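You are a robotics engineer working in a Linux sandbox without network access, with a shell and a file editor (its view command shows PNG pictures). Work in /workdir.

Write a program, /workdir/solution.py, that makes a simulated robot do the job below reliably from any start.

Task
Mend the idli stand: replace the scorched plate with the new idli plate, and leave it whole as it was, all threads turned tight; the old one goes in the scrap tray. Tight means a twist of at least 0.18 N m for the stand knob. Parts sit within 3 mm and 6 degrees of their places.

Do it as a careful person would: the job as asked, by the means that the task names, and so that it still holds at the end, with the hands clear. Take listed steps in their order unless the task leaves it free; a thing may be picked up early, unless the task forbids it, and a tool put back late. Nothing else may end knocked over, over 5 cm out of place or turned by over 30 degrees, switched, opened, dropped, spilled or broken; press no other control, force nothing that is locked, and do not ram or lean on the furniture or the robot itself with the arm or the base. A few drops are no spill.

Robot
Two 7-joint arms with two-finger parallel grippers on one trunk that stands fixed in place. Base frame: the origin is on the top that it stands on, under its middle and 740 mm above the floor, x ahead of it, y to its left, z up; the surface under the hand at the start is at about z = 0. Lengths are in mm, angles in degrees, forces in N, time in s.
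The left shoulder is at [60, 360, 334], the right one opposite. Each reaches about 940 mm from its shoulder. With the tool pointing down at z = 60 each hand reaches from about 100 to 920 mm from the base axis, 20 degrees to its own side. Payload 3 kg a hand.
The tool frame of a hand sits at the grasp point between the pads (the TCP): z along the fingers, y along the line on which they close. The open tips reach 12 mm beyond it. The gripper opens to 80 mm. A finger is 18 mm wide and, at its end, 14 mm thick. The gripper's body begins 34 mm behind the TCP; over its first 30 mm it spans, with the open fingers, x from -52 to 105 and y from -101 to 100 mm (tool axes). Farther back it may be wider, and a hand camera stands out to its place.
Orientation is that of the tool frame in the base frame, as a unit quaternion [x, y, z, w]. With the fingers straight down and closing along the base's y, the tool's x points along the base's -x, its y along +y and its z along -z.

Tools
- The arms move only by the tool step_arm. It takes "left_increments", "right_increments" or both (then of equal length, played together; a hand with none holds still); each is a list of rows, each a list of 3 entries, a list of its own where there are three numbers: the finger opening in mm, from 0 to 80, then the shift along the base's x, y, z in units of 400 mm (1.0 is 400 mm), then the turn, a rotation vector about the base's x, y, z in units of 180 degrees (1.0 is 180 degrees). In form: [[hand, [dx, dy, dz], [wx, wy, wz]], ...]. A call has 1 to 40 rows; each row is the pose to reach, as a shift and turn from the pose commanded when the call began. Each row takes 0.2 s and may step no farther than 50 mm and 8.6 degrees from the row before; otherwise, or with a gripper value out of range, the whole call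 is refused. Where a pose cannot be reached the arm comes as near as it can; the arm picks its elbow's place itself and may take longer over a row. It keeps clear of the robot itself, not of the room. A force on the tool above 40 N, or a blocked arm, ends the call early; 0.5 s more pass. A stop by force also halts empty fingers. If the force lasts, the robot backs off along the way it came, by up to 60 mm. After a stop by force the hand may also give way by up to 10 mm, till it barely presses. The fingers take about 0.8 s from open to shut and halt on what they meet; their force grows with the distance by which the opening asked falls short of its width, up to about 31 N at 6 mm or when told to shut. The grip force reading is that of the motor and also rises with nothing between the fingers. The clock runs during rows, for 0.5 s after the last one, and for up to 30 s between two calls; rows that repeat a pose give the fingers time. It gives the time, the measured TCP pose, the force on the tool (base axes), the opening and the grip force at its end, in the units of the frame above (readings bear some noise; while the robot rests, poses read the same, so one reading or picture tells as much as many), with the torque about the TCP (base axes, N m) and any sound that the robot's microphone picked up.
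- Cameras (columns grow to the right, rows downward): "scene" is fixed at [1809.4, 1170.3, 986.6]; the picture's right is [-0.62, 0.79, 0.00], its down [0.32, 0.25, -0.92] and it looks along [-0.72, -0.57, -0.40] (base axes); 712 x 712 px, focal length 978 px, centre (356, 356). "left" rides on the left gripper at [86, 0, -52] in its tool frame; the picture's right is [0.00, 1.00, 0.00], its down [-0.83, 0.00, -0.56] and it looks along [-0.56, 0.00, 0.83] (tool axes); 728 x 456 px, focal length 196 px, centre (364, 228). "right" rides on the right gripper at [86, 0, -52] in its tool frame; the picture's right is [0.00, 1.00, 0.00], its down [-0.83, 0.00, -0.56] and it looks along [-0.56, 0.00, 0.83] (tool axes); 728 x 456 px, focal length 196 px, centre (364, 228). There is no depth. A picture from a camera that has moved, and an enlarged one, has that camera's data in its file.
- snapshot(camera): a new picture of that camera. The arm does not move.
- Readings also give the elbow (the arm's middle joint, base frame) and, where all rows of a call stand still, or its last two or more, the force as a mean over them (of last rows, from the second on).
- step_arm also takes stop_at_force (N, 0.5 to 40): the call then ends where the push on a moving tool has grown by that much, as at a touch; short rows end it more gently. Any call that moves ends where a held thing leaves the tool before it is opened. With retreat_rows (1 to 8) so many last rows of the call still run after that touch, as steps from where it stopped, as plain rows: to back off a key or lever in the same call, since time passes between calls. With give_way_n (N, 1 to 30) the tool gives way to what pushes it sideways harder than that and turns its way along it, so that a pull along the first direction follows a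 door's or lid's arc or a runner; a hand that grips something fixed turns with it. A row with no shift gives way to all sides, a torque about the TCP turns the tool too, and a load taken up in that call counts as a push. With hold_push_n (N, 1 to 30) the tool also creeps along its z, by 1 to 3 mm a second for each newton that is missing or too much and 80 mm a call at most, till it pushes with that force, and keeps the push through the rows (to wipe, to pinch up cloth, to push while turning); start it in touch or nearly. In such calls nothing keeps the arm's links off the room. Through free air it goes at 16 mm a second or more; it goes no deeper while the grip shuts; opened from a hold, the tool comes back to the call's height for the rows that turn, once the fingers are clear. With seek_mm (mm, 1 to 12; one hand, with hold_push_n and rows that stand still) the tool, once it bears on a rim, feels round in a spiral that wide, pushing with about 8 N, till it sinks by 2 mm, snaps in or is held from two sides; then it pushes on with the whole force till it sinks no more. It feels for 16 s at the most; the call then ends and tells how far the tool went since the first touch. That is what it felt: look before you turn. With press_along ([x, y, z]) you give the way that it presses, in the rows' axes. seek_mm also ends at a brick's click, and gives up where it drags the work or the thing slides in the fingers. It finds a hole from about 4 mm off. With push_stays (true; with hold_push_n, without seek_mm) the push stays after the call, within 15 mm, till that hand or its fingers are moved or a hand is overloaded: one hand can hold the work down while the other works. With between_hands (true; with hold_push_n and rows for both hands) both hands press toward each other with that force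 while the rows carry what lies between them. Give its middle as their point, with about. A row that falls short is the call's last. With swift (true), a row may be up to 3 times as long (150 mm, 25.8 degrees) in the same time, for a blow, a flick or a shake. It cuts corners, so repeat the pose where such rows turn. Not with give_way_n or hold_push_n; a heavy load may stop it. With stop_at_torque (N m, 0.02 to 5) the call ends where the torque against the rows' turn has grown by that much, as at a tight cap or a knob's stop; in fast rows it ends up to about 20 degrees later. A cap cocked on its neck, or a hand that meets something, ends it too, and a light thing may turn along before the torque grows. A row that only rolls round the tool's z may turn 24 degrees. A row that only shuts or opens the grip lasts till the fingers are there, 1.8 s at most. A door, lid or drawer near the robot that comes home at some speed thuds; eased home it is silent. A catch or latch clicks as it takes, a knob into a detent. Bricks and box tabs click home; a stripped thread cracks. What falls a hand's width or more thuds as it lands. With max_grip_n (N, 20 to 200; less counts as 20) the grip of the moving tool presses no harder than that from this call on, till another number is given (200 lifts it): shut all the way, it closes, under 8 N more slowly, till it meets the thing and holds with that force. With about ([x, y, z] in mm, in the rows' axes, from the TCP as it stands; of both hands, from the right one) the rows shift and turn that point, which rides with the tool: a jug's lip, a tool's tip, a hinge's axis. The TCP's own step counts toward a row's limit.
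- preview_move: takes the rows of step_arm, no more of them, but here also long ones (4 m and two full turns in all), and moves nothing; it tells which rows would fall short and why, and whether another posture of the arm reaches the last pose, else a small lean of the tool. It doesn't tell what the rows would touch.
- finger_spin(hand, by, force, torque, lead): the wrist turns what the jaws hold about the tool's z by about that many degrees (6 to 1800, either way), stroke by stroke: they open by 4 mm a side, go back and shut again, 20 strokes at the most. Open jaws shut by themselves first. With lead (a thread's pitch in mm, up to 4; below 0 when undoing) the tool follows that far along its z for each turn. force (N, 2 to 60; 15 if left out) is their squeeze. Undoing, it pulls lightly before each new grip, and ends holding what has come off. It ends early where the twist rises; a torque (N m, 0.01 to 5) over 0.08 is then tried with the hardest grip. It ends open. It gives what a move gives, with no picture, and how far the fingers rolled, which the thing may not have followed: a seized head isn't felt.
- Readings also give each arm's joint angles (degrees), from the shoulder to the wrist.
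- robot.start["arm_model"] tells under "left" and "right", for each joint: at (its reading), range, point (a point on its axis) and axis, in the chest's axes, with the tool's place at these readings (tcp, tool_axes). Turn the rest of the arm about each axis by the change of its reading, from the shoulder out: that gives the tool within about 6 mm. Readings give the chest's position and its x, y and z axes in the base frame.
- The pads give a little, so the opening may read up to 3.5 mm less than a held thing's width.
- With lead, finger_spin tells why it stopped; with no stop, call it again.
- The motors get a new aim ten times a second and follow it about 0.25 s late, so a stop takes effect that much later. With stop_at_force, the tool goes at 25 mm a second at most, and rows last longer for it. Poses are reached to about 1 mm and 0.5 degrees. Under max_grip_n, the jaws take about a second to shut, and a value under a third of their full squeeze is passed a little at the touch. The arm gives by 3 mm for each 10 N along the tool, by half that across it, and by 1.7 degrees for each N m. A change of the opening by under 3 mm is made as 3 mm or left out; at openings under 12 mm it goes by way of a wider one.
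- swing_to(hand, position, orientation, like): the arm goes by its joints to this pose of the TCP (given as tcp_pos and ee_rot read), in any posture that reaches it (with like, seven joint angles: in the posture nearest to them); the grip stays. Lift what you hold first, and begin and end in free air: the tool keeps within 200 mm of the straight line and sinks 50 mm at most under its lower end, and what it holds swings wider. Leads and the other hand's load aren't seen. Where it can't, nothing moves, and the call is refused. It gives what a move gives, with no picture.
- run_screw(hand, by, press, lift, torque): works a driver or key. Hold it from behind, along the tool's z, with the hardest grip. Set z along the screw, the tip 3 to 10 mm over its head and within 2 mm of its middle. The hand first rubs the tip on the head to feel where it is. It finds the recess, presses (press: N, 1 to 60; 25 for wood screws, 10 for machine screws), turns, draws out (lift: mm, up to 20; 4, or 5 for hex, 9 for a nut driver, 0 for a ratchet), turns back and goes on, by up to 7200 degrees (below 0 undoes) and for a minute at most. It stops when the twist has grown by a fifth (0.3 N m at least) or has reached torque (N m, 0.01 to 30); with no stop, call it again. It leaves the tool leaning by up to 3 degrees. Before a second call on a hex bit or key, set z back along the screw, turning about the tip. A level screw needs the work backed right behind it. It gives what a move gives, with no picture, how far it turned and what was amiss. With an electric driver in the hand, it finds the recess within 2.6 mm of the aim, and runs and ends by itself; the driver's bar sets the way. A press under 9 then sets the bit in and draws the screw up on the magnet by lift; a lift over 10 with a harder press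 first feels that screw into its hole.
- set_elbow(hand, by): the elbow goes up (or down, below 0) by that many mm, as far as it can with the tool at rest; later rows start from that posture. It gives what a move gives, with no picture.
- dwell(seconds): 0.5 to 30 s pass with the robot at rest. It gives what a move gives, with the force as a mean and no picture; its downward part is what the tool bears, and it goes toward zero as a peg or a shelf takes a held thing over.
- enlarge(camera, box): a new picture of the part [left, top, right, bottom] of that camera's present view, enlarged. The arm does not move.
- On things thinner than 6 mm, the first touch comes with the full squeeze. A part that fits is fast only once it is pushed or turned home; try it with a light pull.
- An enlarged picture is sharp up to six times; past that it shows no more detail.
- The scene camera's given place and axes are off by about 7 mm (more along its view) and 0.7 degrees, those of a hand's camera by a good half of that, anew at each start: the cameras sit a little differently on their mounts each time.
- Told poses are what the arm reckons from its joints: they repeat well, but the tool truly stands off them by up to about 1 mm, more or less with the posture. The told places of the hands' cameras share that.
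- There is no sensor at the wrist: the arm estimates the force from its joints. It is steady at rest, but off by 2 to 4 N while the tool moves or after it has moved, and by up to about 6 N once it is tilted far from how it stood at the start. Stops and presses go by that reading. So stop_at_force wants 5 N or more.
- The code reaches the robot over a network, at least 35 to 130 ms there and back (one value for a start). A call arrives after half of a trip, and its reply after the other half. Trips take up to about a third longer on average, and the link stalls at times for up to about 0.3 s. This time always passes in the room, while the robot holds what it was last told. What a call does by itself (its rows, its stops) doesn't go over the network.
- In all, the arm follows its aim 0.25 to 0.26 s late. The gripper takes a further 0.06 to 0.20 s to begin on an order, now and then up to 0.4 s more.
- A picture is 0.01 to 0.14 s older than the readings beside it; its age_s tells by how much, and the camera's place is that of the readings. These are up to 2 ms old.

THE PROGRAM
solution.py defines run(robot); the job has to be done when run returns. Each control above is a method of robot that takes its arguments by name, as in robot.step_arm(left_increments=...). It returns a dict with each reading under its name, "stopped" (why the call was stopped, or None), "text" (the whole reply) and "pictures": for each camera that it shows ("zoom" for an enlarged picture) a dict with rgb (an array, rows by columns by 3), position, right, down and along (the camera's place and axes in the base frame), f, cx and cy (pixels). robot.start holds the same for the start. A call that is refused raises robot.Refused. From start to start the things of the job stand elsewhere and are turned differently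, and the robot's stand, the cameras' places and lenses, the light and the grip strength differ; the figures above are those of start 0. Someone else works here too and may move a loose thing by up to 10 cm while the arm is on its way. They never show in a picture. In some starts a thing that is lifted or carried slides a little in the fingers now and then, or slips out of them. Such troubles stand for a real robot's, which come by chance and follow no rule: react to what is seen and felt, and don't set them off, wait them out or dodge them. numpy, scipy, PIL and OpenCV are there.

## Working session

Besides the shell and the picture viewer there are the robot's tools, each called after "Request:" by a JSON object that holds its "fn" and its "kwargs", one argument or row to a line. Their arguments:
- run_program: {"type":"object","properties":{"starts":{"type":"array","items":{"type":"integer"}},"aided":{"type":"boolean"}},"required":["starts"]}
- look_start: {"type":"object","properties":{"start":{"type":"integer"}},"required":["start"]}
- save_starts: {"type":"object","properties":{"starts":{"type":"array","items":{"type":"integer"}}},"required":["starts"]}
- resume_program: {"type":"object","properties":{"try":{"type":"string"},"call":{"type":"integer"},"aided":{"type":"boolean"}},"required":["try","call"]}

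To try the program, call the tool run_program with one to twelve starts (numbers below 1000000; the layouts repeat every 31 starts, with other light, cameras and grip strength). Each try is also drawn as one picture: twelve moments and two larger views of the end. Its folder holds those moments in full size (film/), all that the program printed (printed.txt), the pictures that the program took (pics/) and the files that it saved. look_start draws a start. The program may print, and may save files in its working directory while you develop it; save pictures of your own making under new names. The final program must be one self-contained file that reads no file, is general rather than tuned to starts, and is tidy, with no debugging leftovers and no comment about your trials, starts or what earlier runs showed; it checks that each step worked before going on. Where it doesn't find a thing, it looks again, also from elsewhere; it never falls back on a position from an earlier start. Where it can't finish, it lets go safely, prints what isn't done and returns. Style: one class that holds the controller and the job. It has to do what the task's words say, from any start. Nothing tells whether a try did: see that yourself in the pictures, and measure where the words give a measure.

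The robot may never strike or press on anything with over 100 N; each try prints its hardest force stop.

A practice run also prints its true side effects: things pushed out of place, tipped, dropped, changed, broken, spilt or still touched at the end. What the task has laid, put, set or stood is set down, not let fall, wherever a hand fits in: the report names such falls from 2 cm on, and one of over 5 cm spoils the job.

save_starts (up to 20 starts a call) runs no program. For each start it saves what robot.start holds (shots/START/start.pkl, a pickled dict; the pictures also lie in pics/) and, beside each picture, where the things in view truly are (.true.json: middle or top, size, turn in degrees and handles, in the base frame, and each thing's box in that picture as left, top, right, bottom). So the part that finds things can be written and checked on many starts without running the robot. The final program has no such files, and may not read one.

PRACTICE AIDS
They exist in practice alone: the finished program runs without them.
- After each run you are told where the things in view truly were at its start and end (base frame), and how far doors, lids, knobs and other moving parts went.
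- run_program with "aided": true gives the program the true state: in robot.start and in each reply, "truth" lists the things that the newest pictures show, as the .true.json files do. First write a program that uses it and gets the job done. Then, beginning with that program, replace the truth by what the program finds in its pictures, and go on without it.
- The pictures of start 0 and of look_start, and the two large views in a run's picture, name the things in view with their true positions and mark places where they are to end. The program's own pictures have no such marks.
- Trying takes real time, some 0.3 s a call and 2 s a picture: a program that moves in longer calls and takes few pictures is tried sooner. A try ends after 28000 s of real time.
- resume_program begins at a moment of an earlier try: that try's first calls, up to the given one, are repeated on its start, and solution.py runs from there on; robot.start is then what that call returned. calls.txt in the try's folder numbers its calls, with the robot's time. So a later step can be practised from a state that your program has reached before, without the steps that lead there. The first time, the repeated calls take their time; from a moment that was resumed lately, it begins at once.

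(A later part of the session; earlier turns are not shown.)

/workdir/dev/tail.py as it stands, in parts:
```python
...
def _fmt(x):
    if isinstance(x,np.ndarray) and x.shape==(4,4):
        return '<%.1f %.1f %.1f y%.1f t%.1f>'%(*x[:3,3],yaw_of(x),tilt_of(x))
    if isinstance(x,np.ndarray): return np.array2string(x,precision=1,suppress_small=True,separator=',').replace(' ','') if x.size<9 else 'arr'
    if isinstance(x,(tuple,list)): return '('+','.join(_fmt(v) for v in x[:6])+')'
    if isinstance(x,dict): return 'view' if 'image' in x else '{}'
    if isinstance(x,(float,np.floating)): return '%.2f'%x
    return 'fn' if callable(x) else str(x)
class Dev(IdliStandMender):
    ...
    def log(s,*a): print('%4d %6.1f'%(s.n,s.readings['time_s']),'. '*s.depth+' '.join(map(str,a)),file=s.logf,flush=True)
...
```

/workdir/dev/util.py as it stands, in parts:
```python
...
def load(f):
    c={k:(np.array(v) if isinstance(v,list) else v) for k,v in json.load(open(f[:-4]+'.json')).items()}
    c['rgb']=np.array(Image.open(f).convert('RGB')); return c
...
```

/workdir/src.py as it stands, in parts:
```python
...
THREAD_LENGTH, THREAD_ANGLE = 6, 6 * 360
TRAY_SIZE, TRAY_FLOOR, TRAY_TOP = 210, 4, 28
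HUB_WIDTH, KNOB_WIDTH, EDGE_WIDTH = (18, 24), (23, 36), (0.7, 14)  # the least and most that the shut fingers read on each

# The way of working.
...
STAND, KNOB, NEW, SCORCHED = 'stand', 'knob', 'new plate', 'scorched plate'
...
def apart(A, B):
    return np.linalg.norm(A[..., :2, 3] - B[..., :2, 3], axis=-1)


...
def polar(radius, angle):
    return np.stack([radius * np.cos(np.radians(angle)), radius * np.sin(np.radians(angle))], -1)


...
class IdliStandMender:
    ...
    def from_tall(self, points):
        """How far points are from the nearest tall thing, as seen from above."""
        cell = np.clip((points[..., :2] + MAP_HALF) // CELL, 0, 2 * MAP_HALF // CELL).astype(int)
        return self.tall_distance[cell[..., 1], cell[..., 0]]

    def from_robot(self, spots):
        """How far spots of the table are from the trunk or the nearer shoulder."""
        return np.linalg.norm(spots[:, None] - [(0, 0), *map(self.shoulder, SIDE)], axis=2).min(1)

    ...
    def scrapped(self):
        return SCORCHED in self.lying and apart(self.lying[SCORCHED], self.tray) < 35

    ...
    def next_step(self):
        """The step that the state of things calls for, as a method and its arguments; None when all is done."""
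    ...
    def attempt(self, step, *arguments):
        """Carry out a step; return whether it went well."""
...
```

View /tmp/p354.png

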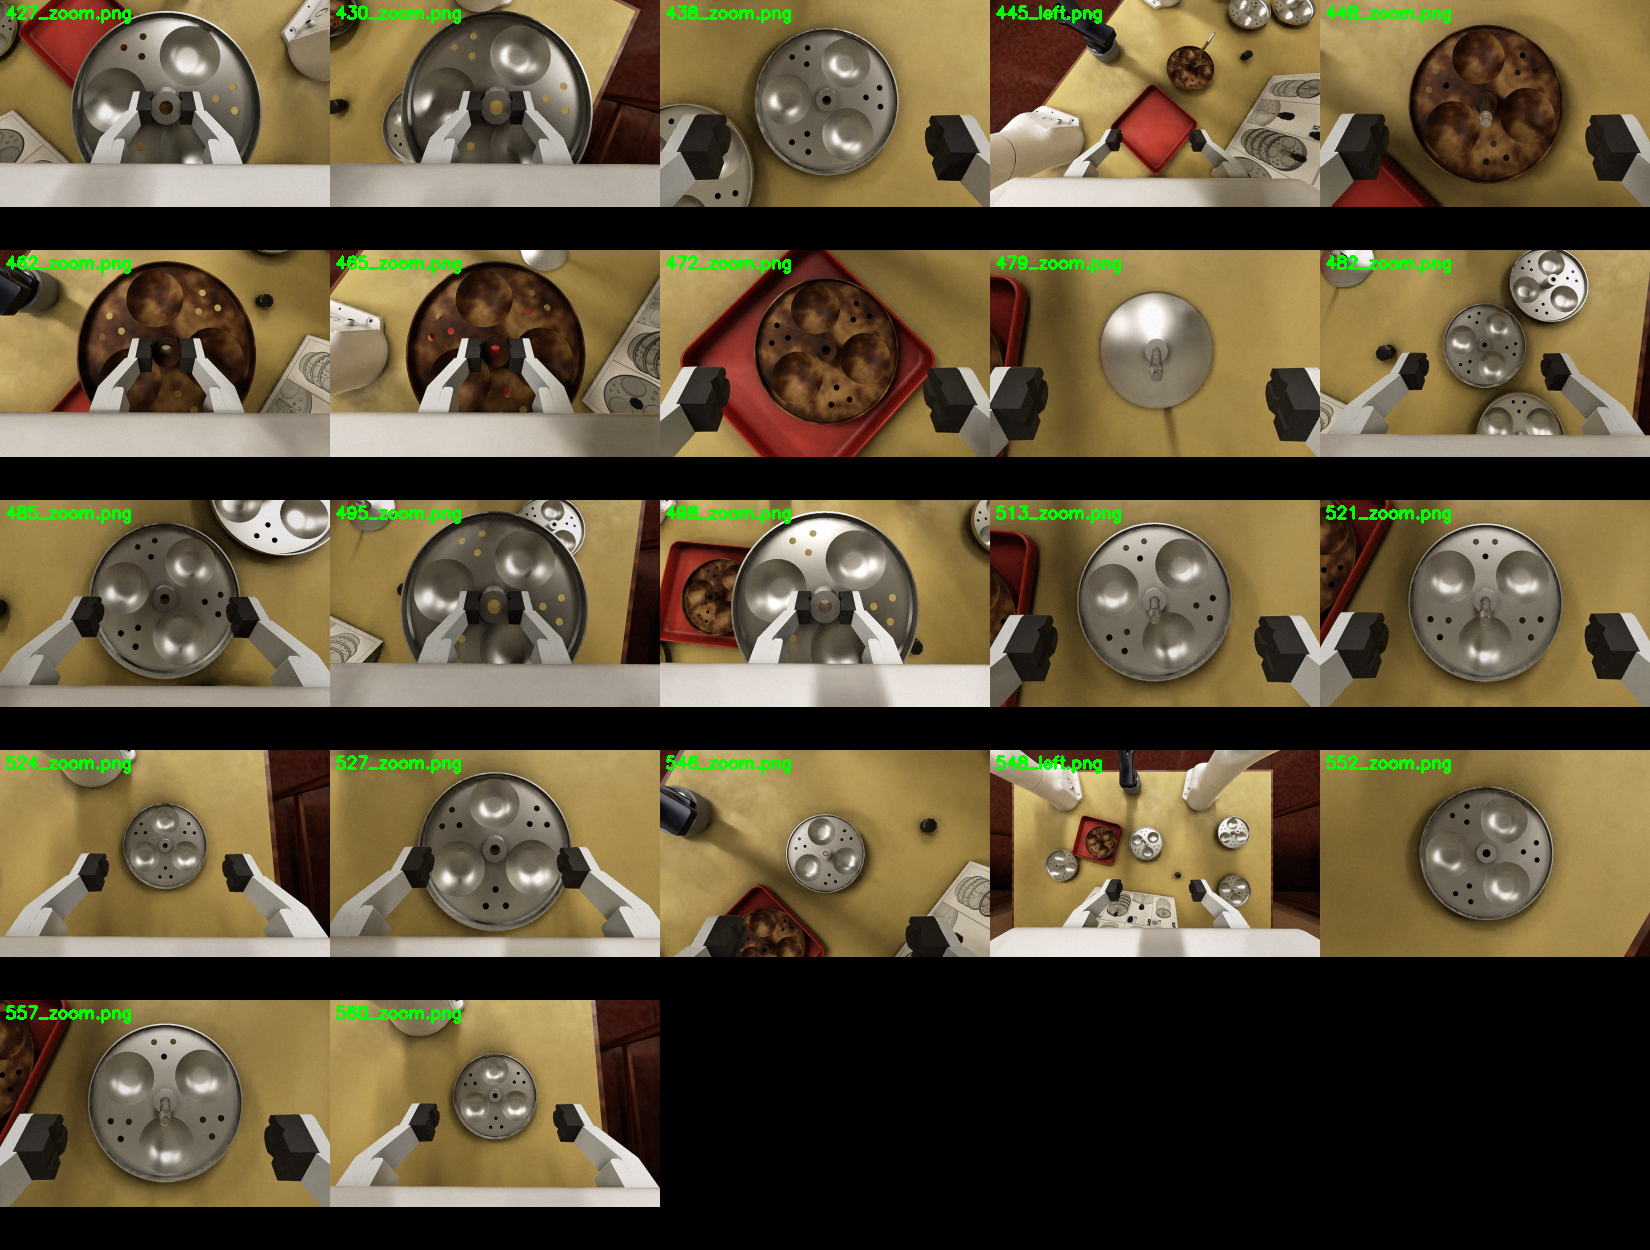

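```bash
cd /workdir && cat dev/mk.sh; cat dev/tail.py; ls dev | tr '\n' ' '; sed -n 640,728p solution.py; sed -n 760,900p solution.py
```

```text
#!/bin/bash
# usage: mk.sh [extra python text]
cd /workdir; (cat src.py dev/tail.py; echo "$1") > solution.py; python -c "import ast;ast.parse(open('solution.py').read())" && date


# ---- development harness (not part of the final program)
import time, traceback, pickle, os
def _fmt(x):
    if isinstance(x,np.ndarray) and x.shape==(4,4):
        return '<%.1f %.1f %.1f y%.1f t%.1f>'%(*x[:3,3],yaw_of(x),tilt_of(x))
    if isinstance(x,np.ndarray): return np.array2string(x,precision=1,suppress_small=True,separator=',').replace(' ','') if x.size<9 else 'arr'
    if isinstance(x,(tuple,list)): return '('+','.join(_fmt(v) for v in x[:6])+')'
    if isinstance(x,dict): return 'view' if 'image' in x else '{}'
    if isinstance(x,(float,np.floating)): return '%.2f'%x
    return 'fn' if callable(x) else str(x)
class Dev(IdliStandMender):
    def __init__(s,robot):
        s.logf=open('log.txt','w'); s.depth=0; s.n=0
        class R:
            Refused=robot.Refused; start=robot.start
            def __getattr__(_,name):
                def f(**k):
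                    s.n+=1
                    try: r=getattr(robot,name)(**k)
                    except robot.Refused as e: s.log('REFUSED',name,e); raise
                    h=k.get('hand') or ('left' if 'left_increments' in k else 'right')
                    if name=='preview_move' and 'every' not in r['text']: s.log('PREVIEW',r['text'][:260])
                    if r.get('stopped') or name=='finger_spin' or r.get('sound'):
                        s.log('STOP',name,h,r[h+'_tcp_pos'],'F',r[h+'_wrist_force'],'M',r[h+'_moment'],'w',r[h+'_gripper_width'],str(r['stopped'])[:110],{a:b for a,b in r.items() if a in('fingers rolled','strokes','sound')})
                    extra=[a for a in r if not a.startswith(('left_','right_','chest','time_s','stopped','text','pictures','truth','every','fingers rolled','strokes')) and 'would fall' not in a]
                    extra=[a for a in extra if not ('joints allow' in a or a=='taken' or 'cx and cy' in a)]
                    if extra: s.log('EXTRA',{a:r[a] for a in extra})
                    return r
                return f
        super().__init__(R())
    def log(s,*a): print('%4d %6.1f'%(s.n,s.readings['time_s']),'. '*s.depth+' '.join(map(str,a)),file=s.logf,flush=True)
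    def truth(s):
        if 'truth' not in s.robot.start: return
        T=s.robot.snapshot(camera=s.hand)['truth']
        s.log('TRUTH',' | '.join('%s %s y%s t%s'%(t['name'][-10:],t['centre'],t['yaw'],t.get('tilt')) for t in T if 'scrap' not in t['name'] and 'leaf' not in t['name']).replace('.0',''))
    def dump(s):
        pickle.dump({k:v for k,v in s.__dict__.items() if k not in('robot','logf','readings') and not callable(v)},open('state_%03d.pkl'%s.n,'wb'))
def _wrap(name,enter):
    f=getattr(IdliStandMender,name,None)
    if f is None: return
    def g(s,*a,**k):
        if enter:
            if s.depth==0: s.dump()
            s.log('>',name,*[_fmt(v) for v in a]); s.depth+=1
        t=time.process_time()
        try: r=f(s,*a,**k)
        except Exception as e:
            if enter: s.log('!',name,repr(e),'at',[f.name for f in traceback.extract_tb(e.__traceback__) if f.name!='g'],_fmt(s.tcp(s.hand)),s.readings[s.hand+'_gripper_width'])
            raise
        finally: s.depth-=enter
        if not enter: s.log(name,s.hand[0],*[_fmt(v) for v in a if name in('see_lying','close_on','thread','calibrate')],'->',_fmt(r),*_more(s,name,a))
        elif s.depth==0: s.truth()
        return r
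    g.__name__=name; setattr(Dev,name,g)
def _more(s,name,a):
    if name=='calibrate': X=s.camera_error[a[0]]; return [X[:3,3].round(2),rotvec(X[:3,:3]).round(2),_fmt(s.top)]
    if name=='see_stand': return [_fmt(s.top),s.top_scorched,'q%.2f'%s.q]
    if name in('see_lying','see_held'): return ['q%.2f'%s.q]+([_fmt(s.tcp(s.hand)@s.lastheld)] if name=='see_held' else [])
    if name in('close_on','thread','set_down','grip_top','twist'): return [_fmt(s.tcp(s.hand)),s.readings[s.hand+'_gripper_width'],s.readings[s.hand+'_gripper_force']]
    if name=='set_out': return [np.round(s.readings[s.hand+'_joint angles']).astype(int)]
    return []
_fit=IdliStandMender.fit
def _f(s,*a,**k):
    r=_fit(s,*a,**k); s.q=r[1]; return r
Dev.fit=_f; Dev.q=0
_sh=IdliStandMender.see_held
def _h(s,*a):
    s.lastheld=_sh(s,*a); return s.lastheld
IdliStandMender.see_held=_h
for _n in 'survey put_back loosen align_top take_knob_off put_knob_on tighten unstack restack shift recover flip right_knob inspect search_plate search_stand search_knob'.split(): _wrap(_n,1)
for _n in 'twist see_knob_height grip_top calibrate see_stand see_lying see_held close_on thread set_out search_tray'.split(): _wrap(_n,0)
def run(robot):
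    if RESUME:
        st=pickle.load(open(RESUME,'rb')); s0=pickle.load(open(os.path.dirname(RESUME)+'/start.pkl','rb'))
        now=dict(robot.start); robot.start={**s0,**({'truth':[]} if 'truth' in now else {})}
        d=Dev(robot); d.readings.update(now); d.__dict__.update(st); d.depth=0
    else:
        pickle.dump({k:v for k,v in robot.start.items() if k!='truth'},open('start.pkl','wb')); d=Dev(robot)
    try: HOOK(d) if HOOK else d.mend()
    except Exception: d.log(traceback.format_exc()[-700:]); d.log(d.readings['text'].replace('\n',' | ')[-1500:]); print('FAILED')
RESUME=None; HOOK=None
dims.py e1.py e2.py e3.py e4.py e5.py e6.py e7.py e8.py e9.py fitp.py h1.py h2.py h3.py h4.py h5.py h6.py h7.py hook_bare.py hook_cramp.py hook_head.py hook_hem.py hook_map.py hook_slip.py hook_w2.py hook_w3.py hook_watch.py k1.py k2.py k3.py k4.py k5.py kin.py layouts.pkl lg.sh lib.py map.py mk.sh off.py p10.py p40.py p41.py p42.py p43.py p44.py p45.py p46.py p47.py p48.py p49.py p5.py p50.py p51.py p52.py p53.py p54.py p55.py p56.py p57.py p58.py p59.py p6.py p7.py p8.py p9.py plan.py r90.py r90b.py r90c.py r90d.py sh.sh src_v1.py src_v10.py src_v11.py src_v12.py src_v13.py src_v14.py src_v15.py src_v16.py src_v17.py src_v2.py src_v3.py src_v4.py src_v5.py src_v6.py src_v7.py src_v8.py src_v9.py stag.py sweep.py t1.py t2.py t3.py tail.py trace.py tw.py util.py v.png v97.py vis.py yw.py             start = guess @ pose((0, 0, rise + HUB_TOP), turn('y', pitch)) @ pose((0, 0, -HUB_TOP))
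            T = self.match(view, start, reach, FLAT)[0][1]
            T = self.fit(view, T, FACE, (5, 4, 3, 2, 1.5, 1))[0]
            T, share = self.fit(view, T, PLATE, (1, 0.7, 0.5))
            if share > best_share:
                best, best_share = T, share
            if share > 0.5:
                break
        return best

    def find_loose_plate(self, view, guess, reach):
        """As find_plate, for a plate on the table, which may lie upside down."""
        T = self.find_plate(view, guess @ OVERTURN if tilt_of(guess) > 90 else guess, reach)
        if T is not None and T[2, 3] > 10:
            face = self.fit(view, T, FACE, (3, 2, 1.5, 1, 0.7))[0]
            underside, share = self.fit(view, face, UNDERSIDE, (1, 0.7, 0.5))
            if share > self.fit(view, face, PLATE, (1, 0.7, 0.5))[1]:
                return underside @ OVERTURN
        return T

    def find_foot(self, view, guess, reach):
        """The pose of the bare stand, by the change of colour round it where no loose plate covers that; or None."""
        if view is None:
            return None
        view = dict(view, image=self.chroma(view['image']))
        T = self.match(view, guess, reach, FOOT)[0][1]
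        shown = np.ones(len(FOOT[0]), bool)
        for name, other in self.lying.items():
            shown &= (name == KNOB) | (apart(pose(apply(T, FOOT[0])), other) > PLATE_RADIUS + 3)
        if shown.mean() < 0.45:
            return None
        T, share = self.fit(view, T, [part[shown] for part in FOOT], (3, 2, 1.5), 2)
        return T if share > 0.55 else None

    def grey_spots(self, view):
        """Grey patches on the table that are round, dark and of the knob's size, as (likeness, pose)."""
        flat, ticks = self.flatten(view, at_height(MIDDLE, KNOB_RADIUS), SURVEYED + 50, 2.5)
        off = self.chroma(flat) - self.table_colour[view['hand']]
        grey, found = np.uint8((off[..., 1] > 0.3) & (off[..., 0] < 0.13)), []
        for contour in cv2.findContours(grey, cv2.RETR_EXTERNAL, cv2.CHAIN_APPROX_NONE)[0]:
            patch = cv2.drawContours(np.zeros_like(grey), [contour], 0, 1, -1)
            spots = ticks[np.argwhere(patch)[:, ::-1]]
            if len(spots) > 20 and np.median(flat[patch > 0, 1]) < np.nanmedian(flat[..., 1]) - 0.3:
                radii = 2 * np.sqrt(np.linalg.eigvalsh(np.cov(spots.T)))
                found.append((1 - abs(radii / KNOB_RADIUS - 1).max(), pose((*MIDDLE[:2, 3] + spots.mean(0), 0))))
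        return [spot for spot in found if spot[0] > 0.5]

    @staticmethod
    def slopes(image, blur):
        image = cv2.GaussianBlur(np.float32(image), (0, 0), blur)
        return np.nan_to_num(np.dstack([cv2.Sobel(image, -1, 1, 0), cv2.Sobel(image, -1, 0, 1)]))

    def find_knob(self, view, guess, reach):
        """The knob near the guess, by its dark silhouette: the spot under its head, with z along its axis; or None."""
        if view is None:
            return None
        for reach, step in ((reach, 1), (6, 0.4)):
            frame, size = pose(guess[:3, 3] + (0, 0, KNOB_RADIUS)), int(32 / step)
            flat, ticks = self.flatten(view, frame, reach + size * step, step)
            field = self.slopes(flat[..., :2].mean(2), 0.8) / step
            field /= np.linalg.norm(field, axis=2, keepdims=True) + 0.6
            eye, scores = (view['camera'] - frame)[:3, 3], []
            for rest in KNOB_RESTS:
                silhouette = np.full((2 * size + 1, 2 * size + 1), 255, np.uint8)
                for part in KNOB_PARTS:
                    rays = apply(rest, part) - (0, 0, KNOB_RADIUS) - eye
                    spots = (eye - rays * eye[2] / rays[:, 2:])[:, :2] / step + size
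                    cv2.fillConvexPoly(silhouette, cv2.convexHull(np.int32(16 * spots)), 0, shift=4)
                kernel = self.slopes(silhouette, 0.7)
                scores.append(cv2.matchTemplate(field, kernel / np.linalg.norm(kernel, axis=2).sum(), cv2.TM_CCORR))
            k, row, column = np.unravel_index(np.argmax(scores), np.shape(scores))
            guess = pose(guess[:3, 3] + (ticks[size + column], ticks[size + row], 0), KNOB_RESTS[k][:3, :3])
        if np.max(scores) < 0.5:
            return None
        return guess if k > 1 else pose(guess[:3, 3], turn('x', 180 * self.shows_bore(view, guess)))

    def shows_bore(self, view, knob):
        """Whether the end of the knob that is up has a hole in it: a dark spot, with brighter ground all round."""
        flat = self.flatten(view, pose(knob[:3, 3] + (0, 0, KNOB_HEIGHT)), 10, 1)[0].mean(2)
        ground = np.min([np.roll(flat, shift, (0, 1)) for shift in polar(5, np.arange(0, 360, 45)).round().astype(int)], 0)
        return (ground - flat)[5:-5, 5:-5].max() > 0.25

    @staticmethod
    def chroma(image):
        return image[..., [0, 2]] - image[..., 1:2]

    def is_table(self, view, flat, redder=0.13):
        off = self.chroma(flat) - self.table_colour[view['hand']]
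        return (off[..., 0] > -0.13) & (off[..., 0] < redder) & (abs(off[..., 1]) < 0.28)
                    if hand not in self.table_colour:
                        self.learn_table_colour(view)
                    yield view

    def learn_table_colour(self, view):
        colours = self.chroma(self.flatten(view, MIDDLE, 400, 5)[0][:, 45:115]).reshape(-1, 2)
        colours = colours[np.isfinite(colours).all(1)]
        counts, red, blue = np.histogram2d(*colours.T, bins=(np.arange(-1, 1.5, 0.05), np.arange(-2, 1, 0.1)))
        i, j = np.unravel_index(cv2.blur(counts, (3, 3)).argmax(), counts.shape)
        self.table_colour[view['hand']] = np.median(colours[(abs(colours - (red[i], blue[j])) < (0.15, 0.3)).all(1)], 0)

    def go_over(self, point, hands=SIDE, yaw=None, z=HIGH):
        """Bring a camera as nearly over a point as an arm comfortably can, if asked at about that yaw."""
        ticks = np.arange(-240, 241, 60)
        dx, dy, yaws = (a.ravel() for a in np.meshgrid(ticks, ticks, np.arange(-180, 180, 30)))
        goals = tool_pose(np.c_[point[0] + dx, point[1] + dy, np.full(len(dx), z)], yaws, UPRIGHT_CAMERA)
        goals[:, :2, 3] += polar(42, yaws)
        options = []
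        for hand in hands:
            joints, margin = self.postures(hand, goals, [0])
            cost = np.hypot(dx, dy) + 10 * (45 - margin[:, 0]) + abs(joints[:, 0, 4]) - 30 * (hand == self.hand)
            cost += 0 if yaw is None else 3 * abs(wrap(yaws - yaw))
            options += [(cost[i], hand, goals[i], joints[i, 0]) for i in np.argsort(cost)[:4]]
        for _, hand, goal, joints in sorted(options, key=lambda option: option[0]):
            self.take_turn(hand)
            if self.swing(hand, at_height(goal, HIGH), joints):
                if z < HIGH:
                    self.lift(z)
                return self.call('dwell', seconds=0.5)
        raise RuntimeError('no arm gets a view of %s' % np.round(point[:2]))

    def search(self, what, suspects, confirm, views=()):
        """Go over each place on the table that a wide view suggests till `confirm` finds the thing there."""
        def on_table(guess):
            return guess[0, 3] < FARTHEST - PLATE_RADIUS and (self.tall_distance is None or self.from_tall(guess[:, 3]) > 0)

        seen = []
        for batch in itertools.chain([views], ([view] for view in self.overviews())):
            hints = sorted((hint for view in batch for hint in suspects(view)), key=lambda hint: -hint[0])
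            for guess in [guess for _, guess in hints if on_table(guess)][:4]:
                if sum(apart(guess, other) < 30 for other in seen) < 2:
                    seen.append(guess)
                    found = confirm(guess)
                    if found is not None:
                        return found
        raise RuntimeError('the %s is nowhere to be seen' % what)

    def search_stand(self, views=()):
        def suspects(view):
            if not self.stack:
                return self.match(view, MIDDLE, SURVEYED, FOOT, 3, 2.5)
            return self.match(view, at_height(MIDDLE, self.seat(len(self.stack) - 1)), SURVEYED, FLAT, 2, 2.5)

        def confirm(guess):
            self.go_over(guess[:2, 3])
            return self.see_stand(guess, 40)

        return self.search(STAND, suspects, confirm, views)

    def search_plate(self, views=()):
        """The pose of a plate on the table that is none of those already known."""
        def unknown(T):
            known = [other for name, other in self.lying.items() if name != KNOB]
            return all(apart(T, other) > 70 for other in known + [self.stand])

        def suspects(view):
            return [hint for hint in self.match(view, at_height(MIDDLE, 3), SURVEYED + 50, FLAT, 6, 2.5) if unknown(hint[1])]

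        def confirm(guess):
            outward = (guess - self.stand)[:2, 3] / apart(guess, self.stand)
            self.go_over(guess[:2, 3] + outward * max(0, 190 - apart(guess, self.stand)))
            plate = self.find_loose_plate(self.look(apply(guess, (0, 0, FACE_TOP)), 125), guess, 30)
            return plate if plate is not None and unknown(plate) and plate[2, 3] < 60 else None

        return self.search('plate', suspects, confirm, views)

    def search_knob(self):
        """Note where the knob is: on the rod, on the top plate, or on the table; begin over the stand."""
        def confirm(guess):
            self.go_over(guess[:2, 3])
            return self.find_knob(self.look(guess[:3, 3], 70), guess, 30)

        view = self.look((*self.stand[:2, 3], ROD_TOP), 110)
        if self.find_knob(view, at_height(self.stand, KNOB_SEAT + THREAD_LENGTH), 3) is not None:
            self.screwed = self.screwed or 0
        else:
            knob = self.find_knob(view, at_height(self.stand, self.top[2, 3] + 6), 65)
            self.screwed = None
            self.lying[KNOB] = self.search(KNOB, self.grey_spots, confirm) if knob is None else knob

    def search_tray(self, views=()):
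        def suspects(view):
            tray = self.find_tray(view, MIDDLE, 500)
            return [] if tray is None else [(1, tray)]

        return self.search('scrap tray', suspects, lambda tray: tray, views)

    def see_tray(self):
        """Note where the tray is; return whether it showed from where the hand is."""
        tray = self.find_tray(self.look(), self.tray, 120)
        self.tray = self.search_tray() if tray is None else tray
        return tray is not None

    def see_stand(self, guess, reach):
        """Look at the stand from where the hand is and note its place; return how many plates are on it, or None."""
        expected = len(self.stack)
        view = self.look((*guess[:2, 3], self.seat(expected - 1) + FACE_TOP), PLATE_RADIUS + 15 + reach)
        possible = [count for count in (expected, expected - 1, expected + 1) if 0 <= count <= LEVELS]
        for count in possible:
            if count == 0:
                top = self.find_foot(view, pose((*guess[:2, 3], 0)), reach)
            else:
                top = self.find_plate(view, pose((*guess[:2, 3], self.seat(count - 1))), reach)
                if top is None or tilt_of(top) > 5 or top[2, 3] < FIRST_SEAT - 8:
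                    continue
                count = int(round((top[2, 3] - FIRST_SEAT) / SPACING)) + 1
                if self.hand not in self.calibrated and abs(count - expected) < 2:
                    count = expected
            if top is not None and count in possible:
                if count and count == self.count:
                    self.yaws = [yaw + wrap(yaw_of(top) - yaw_of(self.top), 120) for yaw in self.yaws]
                elif 0 < count < (self.count or 0) and apart(top, self.stand) > 8:
                    self.yaws = []
                self.count, self.top, self.stand = count, top, pose((*apply(top, (0, 0, FACE_TOP))[:2], 0))
                self.top_scorched = count > 0 and self.is_scorched(view, top)
                return count
        return None

    def calibrate(self, hand):
        """Find how the camera truly sits on its hand, from views of the top plate from several sides."""
        bearing = heading_of(self.stand[:2, 3] - self.shoulder(hand))
        told, seen = [], []
        for yaw, aside, z in ((0, 0, HIGH), (-75, 70, 300), (75, -70, 300), (-150, 0, 300), (40, 90, HIGH), (-40, -90, 300)):
            yaw = bearing + SIDE[hand] * yaw
            self.go_over(self.stand[:2, 3] + polar(aside, yaw + 90), [hand], yaw, z)
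            view = self.look(apply(self.top, (0, 0, FACE_TOP)), PLATE_RADIUS + 25)
            plate = self.find_plate(view, pose((*self.top[:2, 3], self.seat(LEVELS - 1))), 20)
            if plate is not None:
                told.append(view['told'])
                seen.append(np.linalg.inv(view['camera']) @ plate @ pose((0, 0, FACE_TOP)))
            if len(told) == 4:
```

```bash
cd /workdir && sed -n 900,1085p solution.py
```

```text
            if len(told) == 4:
                break
        if len(told) < 3:
            raise RuntimeError('the %s camera does not see the stand well' % hand)

        def miss(v):
            plates = np.array(told) @ nudge(v) @ np.array(seen)
            places, tilts = plates[:, :3, 3], np.degrees(plates[:, :2, 2])
            return np.r_[(places - places.mean(0)).ravel() / 0.2, (tilts - tilts.mean(0)).ravel() / 0.25,
                         (places[:, 2].mean() - self.seat(LEVELS - 1) - FACE_TOP) / 0.3, tilts.mean(0) / 0.3,
                         v / (4, 4, 8, 0.4, 0.4, 0.4)]

        self.camera_error[hand] = nudge(least_squares(miss, np.zeros(6), loss='soft_l1').x)
        self.calibrated.add(hand)
        self.top = told[-1] @ self.camera_error[hand] @ seen[-1] @ pose((0, 0, -FACE_TOP))
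        self.stand = pose((*self.top[:2, 3], 0))

    @staticmethod
    def without_hand(view):
        """A wide view with the open fingers and the gripper's body blanked out."""
        rows, columns = np.indices(view['image'].shape[:2])
        aside, below = abs(columns - view['centre'][0]) / view['f'], (rows - view['centre'][1]) / view['f']
        hidden = (below > 0.8) | ((below > 0.24) & (aside > 0.31) & (aside < 0.45 + below))
        return dict(view, image=np.where(hidden[..., None], np.float32('nan'), view['image']))

    def draw_map(self, views):
        """Mark the bare table; whatever is bright and neither a part of the job nor the robot counts as tall."""
        free = bright = False
        columns = [(self.stand[:2, 3], PLATE_RADIUS + 15, ROD_TOP), (self.tray[:2, 3], 0.75 * TRAY_SIZE, TRAY_TOP)]
        columns += [(T[:2, 3], PLATE_RADIUS + 15, HUB_TOP + 20) for T in self.lying.values()]
        columns += [((0, 0), 110, 330)] + [(self.shoulder(hand), 150, 330) for hand in SIDE]
        for view in views:
            flat, ticks = self.flatten(self.without_hand(view), pose(), MAP_HALF, CELL)
            cells, eye = np.dstack(np.meshgrid(ticks, ticks)), view['camera'][:3, 3]
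            table = self.is_table(view, flat)
            known = np.zeros_like(table)
            for middle, radius, top in columns:
                for z in np.linspace(0, top, 8):
                    known |= np.linalg.norm(cells + (eye[:2] - cells) * z / eye[2] - middle, axis=2) < radius
            free |= table
            bright |= ~table & ~known & (flat[..., 1] > np.median(flat[table][:, 1]) - 0.35)
        self.free = cv2.morphologyEx(np.uint8(free), cv2.MORPH_CLOSE, np.ones((3, 3)))
        tall = cv2.morphologyEx(np.uint8(bright) & ~self.free, cv2.MORPH_OPEN, np.ones((3, 3)))
        self.tall_distance = CELL * cv2.distanceTransform(1 - tall, cv2.DIST_L2, 5)

    def survey(self):
        views = list(itertools.islice(self.overviews(), 4))
        self.search_stand(views)
        for hand in sorted(SIDE, key=lambda hand: hand != self.hand):
            self.calibrate(hand)
        self.home = self.top
        self.lying[NEW] = self.search_plate(views)
        self.tray = self.search_tray(views)
        self.draw_map(views)

    def free_spots(self, radius, near, z):
        """Points at a height over bare places for a thing of that radius: the handiest ones, and a spread of the rest.

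        Those come first that leave room for the plates that are still on the stand.
        """
        def plates_beside(spot):
            return len(spread(wide[np.linalg.norm(wide - spot, axis=1) > radius + PLATE_RADIUS + 10], 2 * PLATE_RADIUS + 10))

        ticks = np.arange(-MAP_HALF, MAP_HALF + 1, CELL)
        cells = np.dstack(np.meshgrid(ticks, ticks))[::2, ::2].reshape(-1, 2)
        room = np.minimum(CELL * cv2.distanceTransform(self.free, cv2.DIST_L2, 5)[::2, ::2].ravel(), self.room(cells))
        room[(cells[:, 0] < 120) | (abs(cells - MIDDLE[:2, 3]).max(1) > SURVEYED)] = 0
        cost = np.linalg.norm(cells - near[:2, 3], axis=1) + 3 * np.maximum(280 - self.from_robot(cells), 0)
        cost += 60 * np.maximum(radius + 20 - room, 0)
        fits, wide = room > radius + 5, cells[room > PLATE_RADIUS + 10]
        spots = spread(cells[fits][np.argsort(cost[fits])], 34)
        if not spots:
            raise RuntimeError('the table has no room left')
        spots.sort(key=lambda spot: -min(plates_beside(spot), len(self.stack) - 1))
        spots = np.c_[spots, np.full(len(spots), z)]
        return spots[:12], spots[12::len(spots) // 30 + 1]

    def overlap(self, plate):
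        """How far a plate on the table has to come out to be clear of the stand."""
        return max(0, 2 * PLATE_RADIUS + 8 - apart(plate, self.stand))

    def check_spot(self, spot, radius):
        view = self.look((*spot[:2, 3], 0), radius + 25)
        flat, ticks = self.flatten(view, at_height(pose(spot[:3, 3]), 0), radius + 8, 3)
        other = ~self.is_table(view, flat, 0.25) & np.isfinite(flat[..., 0]) & (np.hypot(ticks, ticks[:, None]) < radius + 8)
        if cv2.erode(np.uint8(other), np.ones((5, 5))).any():
            self.blocked.append(spot)
            raise RuntimeError('something lies where it meant to set down')

    def check_stand(self):
        before = self.stand
        count = self.see_stand(self.stand, 12)
        if count is None:
            count = self.see_stand(self.stand, 120)
        if count != len(self.stack) or apart(self.stand, before) > 25:
            raise RuntimeError('the stand is not as it was left')

    def see_knob_height(self, highest=ROD_TOP + 5):
        """The height of the knob's underside on or over the rod: where its dark neck ends against the steel."""
        view = self.look((*self.stand[:2, 3], ROD_TOP), 32)
        bearing = heading_of((view['camera'] - self.stand)[:2, 3])
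        ring = self.stand[:2, 3] + polar(NECK_RADIUS, bearing + np.arange(-60, 61, 10))
        heights = np.arange(highest, KNOB_SEAT - 8, -0.25)
        points = np.array([[(*spot, z) for spot in ring] for z in heights])
        bright = np.nan_to_num(np.median(self.sample(view['image'], self.project(view, points)).mean(2), 1), nan=9)
        return heights[6 + (bright[6:] - bright[:-6] > 0.45).argmax()]

    # ------------------------------------------------------------------ handling plates

    def hub_grip(self, plate, like, depth):
        """The tool pose, turned like another, with the pads' middle that deep under the top of the hub."""
        lean = np.cross((0, 0, 1), plate[:3, 2]) * (tilt_of(plate) > 1.5)
        rotation = Rotation.from_rotvec(lean).as_matrix() @ like[:3, :3]
        return pose(apply(plate, (0, 0, HUB_TOP - depth)) - rotation @ (0, 0, PAD_MIDDLE), rotation)

    def see_lying(self, name, reach):
        """Look for a thing on the table where it was last seen, and note its pose."""
        guess = self.lying.pop(name)
        self.missing = name
        if name == KNOB:
            found = self.find_knob(self.look(guess[:3, 3], reach + 40), guess, reach)
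        else:
            found = self.find_loose_plate(self.look(apply(guess, (0, 0, FACE_TOP)), reach + 90), guess, reach)
        if found is None or apart(found, guess) > reach + 10:
            raise RuntimeError('the %s is not where it was' % name)
        self.lying[name], self.missing = found, None
        return found

    def check_lying(self, name, reach):
        """As see_lying, for a thing that should still lie as it did."""
        before, found = self.lying[name], self.see_lying(name, reach)
        if apart(found, before) > 25 or found[:3, 2] @ before[:3, 2] < 0.8:
            raise RuntimeError('the %s has been moved' % name)
        return found

    def close_on(self, name, width):
        self.lying.pop(name, None)
        self.missing = name
        self.set_fingers(HUB_SHUT if width is HUB_WIDTH else 0)
        if not self.holds(width):
            raise RuntimeError('the fingers missed the %s' % name)

    def push(self, goal, step, touch, slack=4):
        """Go to a pose against light drag, as on the rod; fail where something bars the way."""
        for _ in range(4):
            before = self.tcp(self.hand)
            if not self.move(goal, step, touch=touch):
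                return
            if np.linalg.norm(self.tcp(self.hand)[:3, 3] - goal[:3, 3]) < slack:
                return
            if np.linalg.norm(self.tcp(self.hand)[:3, 3] - before[:3, 3]) < 3:
                break
        raise RuntimeError('something is in the way of the %s hand' % self.hand)

    def see_held(self, held):
        """The pose in the tool frame of the plate in the hand, given where it should be."""
        self.check_held(HUB_WIDTH, 'plate')
        tcp = self.tcp(self.hand)
        plate = self.find_plate(self.look(apply(tcp @ held, (0, 0, FACE_TOP)), PLATE_RADIUS + 15), tcp @ held, 10,
                                ((0, 0), (-4, 0), (0, 8), (0, -8), (-8, 0), (0, 16), (0, -16)))
        return held if plate is None else np.linalg.inv(tcp) @ plate

    def grip_top(self, like):
        """Grip the hub of the top plate, as deep as the rod allows."""
        grip = self.hub_grip(self.top, like, GRIP_DEPTH)
        grip[2, 3] = max(grip[2, 3], LOWEST_ON_ROD)
        self.move(at_height(grip, HOVER))
        self.move(at_height(grip, grip[2, 3] + 22), 20)
        self.settle(at_height(grip, grip[2, 3] + 22))
        self.push(grip, 5, 6, 2)
        self.set_fingers(HUB_SHUT)
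        if not self.holds(HUB_WIDTH):
            raise RuntimeError('the fingers missed the hub')
        self.refuge = self.tcp(self.hand)

    def fetch_from_stand(self, grip):
        """Draw the top plate off the rod; return its pose in the tool frame."""
        self.grip_top(grip)
        self.missing = self.stack.pop()
        self.push(at_height(self.refuge, HOVER), 8, 12)
        self.call('dwell', seconds=0.5)
        return np.linalg.inv(self.refuge) @ self.top

    def fetch_from_table(self, name, grip, depth):
        """Take up a plate that lies on the table; return its pose in the tool frame."""
        self.cross(grip, 45)
```

```bash
cd /workdir && cp src.py dev/final_v17.py && cat > dev/hook_tray.py <<'E'
def HOOK(d):
    rng=np.random.default_rng(int(abs(d.readings['left_tcp_pos'][0]*7+d.readings['left_tcp_pos'][1]*131)))
    todo=list(rng.permutation([27,33,42,60,80,100]))[:4]
    d.armed=True
    base=Dev.lay_plate
    def lay(s,name,held,drop,floor):
        if floor and s.armed:
            s.armed=False
            r=todo.pop(0)
            for _ in range(50):
                off=polar(r,rng.uniform(0,360))
                p=drop[:2,3]+off
                if np.linalg.norm(p-s.stand[:2,3])>175 and s.from_robot(p[None])[0]>200 and s.from_tall(np.r_[p,0])>110 and all(np.linalg.norm(p-T[:2,3])>(175 if n!=KNOB else 110) for n,T in s.lying.items()): break
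            s.log('INJECT',r,off.round(0))
            drop=drop.copy(); drop[:2,3]+=off; s.tray=s.tray.copy(); s.tray[:2,3]+=off
        return base(s,name,held,drop,floor)
    Dev.lay_plate=lay
    def tray_truth(tag):
        T=d.robot.snapshot(camera=d.hand)['truth']
        d.log('TRAYTRUTH',tag,' | '.join('%s %s t%s'%(t['name'],t.get('centre'),t.get('tilt')) for t in T if 'scrap' in t['name'] or 'scorch' in t['name']),'|| told',_fmt(d.tray),_fmt(d.lying.get(SCORCHED)))
    troubles,step=0,d.next_step()
    for _ in range(70):
        if troubles>14: print('too many troubles'); break
        if d.attempt(*step):
            if step[0].__name__=='inspect': tray_truth('inspected %s'%d.inspected)
            if d.scrapped() and not d.inspected: step=(d.inspect,)
            elif d.inspected:
                if not todo: print('all trials done'); break
                d.armed=True; d.inspected=False; step=(d.shift,SCORCHED)
            else: step=d.next_step()
        else: troubles,step=troubles+1,(d.recover,)
E
cat > dev/p60.py <<'E'
s=open('src.py').read()
def rep(a,b):
    global s
    assert s.count(a)==1,(s.count(a),a); s=s.replace(a,b)
rep("TRAY_SIZE, TRAY_FLOOR, TRAY_TOP = 210, 4, 28\n","TRAY_SIZE, TRAY_FLOOR, TRAY_TOP = 210, 4, 28\nTRAY_PLAY = 20  # any farther from the tray's middle, a plate may rest on its wall\n")
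rep("apart(self.lying[SCORCHED], self.tray) < 35","apart(self.lying[SCORCHED], self.tray) < TRAY_PLAY")
open('src.py','w').write(s)
E
python3 dev/p60.py && grep -n "def from_robot" -A8 src.py; grep -n "def from_tall" -A6 src.py; python3 - <<'E'
import pickle
L=pickle.load(open('/workdir/dev/layouts.pkl','rb'))
print(type(L)); 
for k in (list(L)[:31]): print(k, str(L[k] if isinstance(L,dict) else k)[:230])
E
dev/mk.sh "$(cat dev/hook_tray.py)"
```

```text
428:    def from_robot(self, spots):
429-        """How far spots of the table are from the trunk or the nearer shoulder."""
430-        return np.linalg.norm(spots[:, None] - [(0, 0), *map(self.shoulder, SIDE)], axis=2).min(1)
431-
432-    def postures(self, hand, goals, swivels=(0, -30, 30, -60, 60)):
433-        """For each goal, postures with the elbow swung aside by about those angles, and their margins."""
434-        side, swivel = SIDE[hand], np.tile(swivels, len(goals))
435-        goals = np.repeat(goals, len(swivels), 0)
436-        bearing = heading_of(goals[:, :2, 3] - 210 * goals[:, :2, 2] - self.shoulder(hand))
423:    def from_tall(self, points):
424-        """How far points are from the nearest tall thing, as seen from above."""
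425-        cell = np.clip((points[..., :2] + MAP_HALF) // CELL, 0, 2 * MAP_HALF // CELL).astype(int)
426-        return self.tall_distance[cell[..., 1], cell[..., 0]]
427-
428-    def from_robot(self, spots):
429-        """How far spots of the table are from the trunk or the nearer shoulder."""
<class 'list'>
{'stand': [372.0, -166.0], 'new': [221.0, -155.0, 21.0], 'tray': [196.0, 125.0], 'leaf': None} {'stand': [372.0, -166.0], 'new': [221.0, -155.0, 21.0], 'tray': [196.0, 125.0], 'leaf': None}
{'stand': [258.0, 187.0], 'new': [358.0, 203.0, 21.0], 'tray': [237.0, -123.0], 'leaf': ([651.0, 0.0], -99.0)} {'stand': [258.0, 187.0], 'new': [358.0, 203.0, 21.0], 'tray': [237.0, -123.0], 'leaf': ([651.0, 0.0], -99.0)}
{'stand': [322.0, -223.0], 'new': [260.0, -318.0, 24.0], 'tray': [188.0, 70.0], 'leaf': None} {'stand': [322.0, -223.0], 'new': [260.0, -318.0, 24.0], 'tray': [188.0, 70.0], 'leaf': None}
{'stand': [369.0, 232.0], 'new': [245.0, 368.0, 21.0], 'tray': [270.0, -13.0], 'leaf': ([660.0, 242.0], -85.0)} {'stand': [369.0, 232.0], 'new': [245.0, 368.0, 21.0], 'tray': [270.0, -13.0], 'leaf': ([660.0, 242.0], -85.0)}
{'stand': [132.0, -186.0], 'new': [252.0, -2.0, 21.0], 'tray': [311.0, -436.0], 'leaf': ([648.0, -247.0], -83.0)} {'stand': [132.0, -186.0], 'new': [252.0, -2.0, 21.0], 'tray': [311.0, -436.0], 'leaf': ([648.0, -247.0], -83.0)}
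{'stand': [236.0, 135.0], 'new': [337.0, 285.0, 21.0], 'tray': [273.0, -131.0], 'leaf': ([649.0, 159.0], -97.0)} {'stand': [236.0, 135.0], 'new': [337.0, 285.0, 21.0], 'tray': [273.0, -131.0], 'leaf': ([649.0, 159.0], -97.0)}
{'stand': [157.0, 178.0], 'new': [265.0, 414.0, 21.0], 'tray': [288.0, -79.0], 'leaf': ([605.0, 23.0], -80.0)} {'stand': [157.0, 178.0], 'new': [265.0, 414.0, 21.0], 'tray': [288.0, -79.0], 'leaf': ([605.0, 23.0], -80.0)}
{'stand': [214.0, 120.0], 'new': [257.0, 241.0, 23.0], 'tray': [242.0, -149.0], 'leaf': ([619.0, -65.0], -85.0)} {'stand': [214.0, 120.0], 'new': [257.0, 241.0, 23.0], 'tray': [242.0, -149.0], 'leaf': ([619.0, -65.0], -85.0)}
{'stand': [359.0, 176.0], 'new': [242.0, 323.0, 21.0], 'tray': [298.0, -146.0], 'leaf': ([653.0, 180.0], -87.0)} {'stand': [359.0, 176.0], 'new': [242.0, 323.0, 21.0], 'tray': [298.0, -146.0], 'leaf': ([653.0, 180.0], -87.0)}
{'stand': [163.0, 147.0], 'new': [358.0, 357.0, 21.0], 'tray': [260.0, -141.0], 'leaf': ([603.0, 44.0], -93.0)} {'stand': [163.0, 147.0], 'new': [358.0, 357.0, 21.0], 'tray': [260.0, -141.0], 'leaf': ([603.0, 44.0], -93.0)}
{'stand': [270.0, 24.0], 'new': [414.0, 283.0, 21.0], 'tray': [259.0, -218.0], 'leaf': ([655.0, -40.0], -84.0)} {'stand': [270.0, 24.0], 'new': [414.0, 283.0, 21.0], 'tray': [259.0, -218.0], 'leaf': ([655.0, -40.0], -84.0)}
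{'stand': [323.0, 164.0], 'new': [389.0, 333.0, 21.0], 'tray': [187.0, -61.0], 'leaf': ([636.0, 253.0], -96.0)} {'stand': [323.0, 164.0], 'new': [389.0, 333.0, 21.0], 'tray': [187.0, -61.0], 'leaf': ([636.0, 253.0], -96.0)}
{'stand': [394.0, 87.0], 'new': [359.0, 315.0, 21.0], 'tray': [386.0, -179.0], 'leaf': ([648.0, 62.0], -98.0)} {'stand': [394.0, 87.0], 'new': [359.0, 315.0, 21.0], 'tray': [386.0, -179.0], 'leaf': ([648.0, 62.0], -98.0)}
{'stand': [321.0, 104.0], 'new': [345.0, 268.0, 21.0], 'tray': [301.0, -154.0], 'leaf': ([659.0, 3.0], -98.0)} {'stand': [321.0, 104.0], 'new': [345.0, 268.0, 21.0], 'tray': [301.0, -154.0], 'leaf': ([659.0, 3.0], -98.0)}
{'stand': [327.0, 170.0], 'new': [243.0, 323.0, 21.0], 'tray': [330.0, -95.0], 'leaf': ([608.0, -22.0], -75.0)} {'stand': [327.0, 170.0], 'new': [243.0, 323.0, 21.0], 'tray': [330.0, -95.0], 'leaf': ([608.0, -22.0], -75.0)}
{'stand': [333.0, 160.0], 'new': [412.0, 223.0, 27.0], 'tray': [186.0, -125.0], 'leaf': ([628.0, -108.0], -106.0)} {'stand': [333.0, 160.0], 'new': [412.0, 223.0, 27.0], 'tray': [186.0, -125.0], 'leaf': ([628.0, -108.0], -106.0)}
{'stand': [329.0, 85.0], 'new': [230.0, 220.0, 21.0], 'tray': [353.0, -223.0], 'leaf': ([575.0, 177.0], -99.0)} {'stand': [329.0, 85.0], 'new': [230.0, 220.0, 21.0], 'tray': [353.0, -223.0], 'leaf': ([575.0, 177.0], -99.0)}
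{'stand': [386.0, 272.0], 'new': [382.0, 403.0, 24.0], 'tray': [319.0, -102.0], 'leaf': ([641.0, 249.0], -91.0)} {'stand': [386.0, 272.0], 'new': [382.0, 403.0, 24.0], 'tray': [319.0, -102.0], 'leaf': ([641.0, 249.0], -91.0)}
{'stand': [226.0, -209.0], 'new': [272.0, -361.0, 21.0], 'tray': [299.0, 118.0], 'leaf': None} {'stand': [226.0, -209.0], 'new': [272.0, -361.0, 21.0], 'tray': [299.0, 118.0], 'leaf': None}
{'stand': [177.0, 146.0], 'new': [256.0, 401.0, 21.0], 'tray': [217.0, -109.0], 'leaf': ([593.0, 264.0], -94.0)} {'stand': [177.0, 146.0], 'new': [256.0, 401.0, 21.0], 'tray': [217.0, -109.0], 'leaf': ([593.0, 264.0], -94.0)}
{'stand': [320.0, 144.0], 'new': [226.0, 248.0, 21.0], 'tray': [299.0, -125.0], 'leaf': ([629.0, 197.0], -86.0)} {'stand': [320.0, 144.0], 'new': [226.0, 248.0, 21.0], 'tray': [299.0, -125.0], 'leaf': ([629.0, 197.0], -86.0)}
{'stand': [358.0, 295.0], 'new': [294.0, 444.0, 21.0], 'tray': [304.0, 5.0], 'leaf': ([622.0, 175.0], -100.0)} {'stand': [358.0, 295.0], 'new': [294.0, 444.0, 21.0], 'tray': [304.0, 5.0], 'leaf': ([622.0, 175.0], -100.0)}
{'stand': [391.0, 388.0], 'new': [260.0, 457.0, 21.0], 'tray': [344.0, -3.0], 'leaf': ([656.0, 236.0], -82.0)} {'stand': [391.0, 388.0], 'new': [260.0, 457.0, 21.0], 'tray': [344.0, -3.0], 'leaf': ([656.0, 236.0], -82.0)}
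{'stand': [363.0, 197.0], 'new': [292.0, 335.0, 21.0], 'tray': [377.0, -65.0], 'leaf': ([666.0, 215.0], -95.0)} {'stand': [363.0, 197.0], 'new': [292.0, 335.0, 21.0], 'tray': [377.0, -65.0], 'leaf': ([666.0, 215.0], -95.0)}
{'stand': [361.0, 207.0], 'new': [301.0, 394.0, 21.0], 'tray': [208.0, -83.0], 'leaf': ([617.0, 180.0], -81.0)} {'stand': [361.0, 207.0], 'new': [301.0, 394.0, 21.0], 'tray': [208.0, -83.0], 'leaf': ([617.0, 180.0], -81.0)}
{'stand': [337.0, 159.0], 'new': [262.0, 356.0, 21.0], 'tray': [228.0, -99.0], 'leaf': ([632.0, 76.0], -74.0)} {'stand': [337.0, 159.0], 'new': [262.0, 356.0, 21.0], 'tray': [228.0, -99.0], 'leaf': ([632.0, 76.0], -74.0)}
{'stand': [158.0, 164.0], 'new': [337.0, 288.0, 21.0], 'tray': [295.0, -114.0], 'leaf': ([591.0, 86.0], -99.0)} {'stand': [158.0, 164.0], 'new': [337.0, 288.0, 21.0], 'tray': [295.0, -114.0], 'leaf': ([591.0, 86.0], -99.0)}
{'stand': [225.0, 187.0], 'new': [315.0, 406.0, 21.0], 'tray': [268.0, -116.0], 'leaf': ([632.0, 131.0], -103.0)} {'stand': [225.0, 187.0], 'new': [315.0, 406.0, 21.0], 'tray': [268.0, -116.0], 'leaf': ([632.0, 131.0], -103.0)}
{'stand': [312.0, 192.0], 'new': [268.0, 308.0, 28.0], 'tray': [311.0, -195.0], 'leaf': ([540.0, 167.0], -94.0)} {'stand': [312.0, 192.0], 'new': [268.0, 308.0, 28.0], 'tray': [311.0, -195.0], 'leaf': ([540.0, 167.0], -94.0)}
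{'stand': [249.0, 240.0], 'new': [226.0, 408.0, 21.0], 'tray': [255.0, -83.0], 'leaf': ([607.0, 179.0], -86.0)} {'stand': [249.0, 240.0], 'new': [226.0, 408.0, 21.0], 'tray': [255.0, -83.0], 'leaf': ([607.0, 179.0], -86.0)}
{'stand': [64.0, 171.0], 'new': [220.0, 276.0, 21.0], 'tray': [259.0, -240.0], 'leaf': ([599.0, 10.0], -96.0)} {'stand': [64.0, 171.0], 'new': [220.0, 276.0, 21.0], 'tray': [259.0, -240.0], 'leaf': ([599.0, 10.0], -96.0)}
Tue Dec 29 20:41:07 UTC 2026
```

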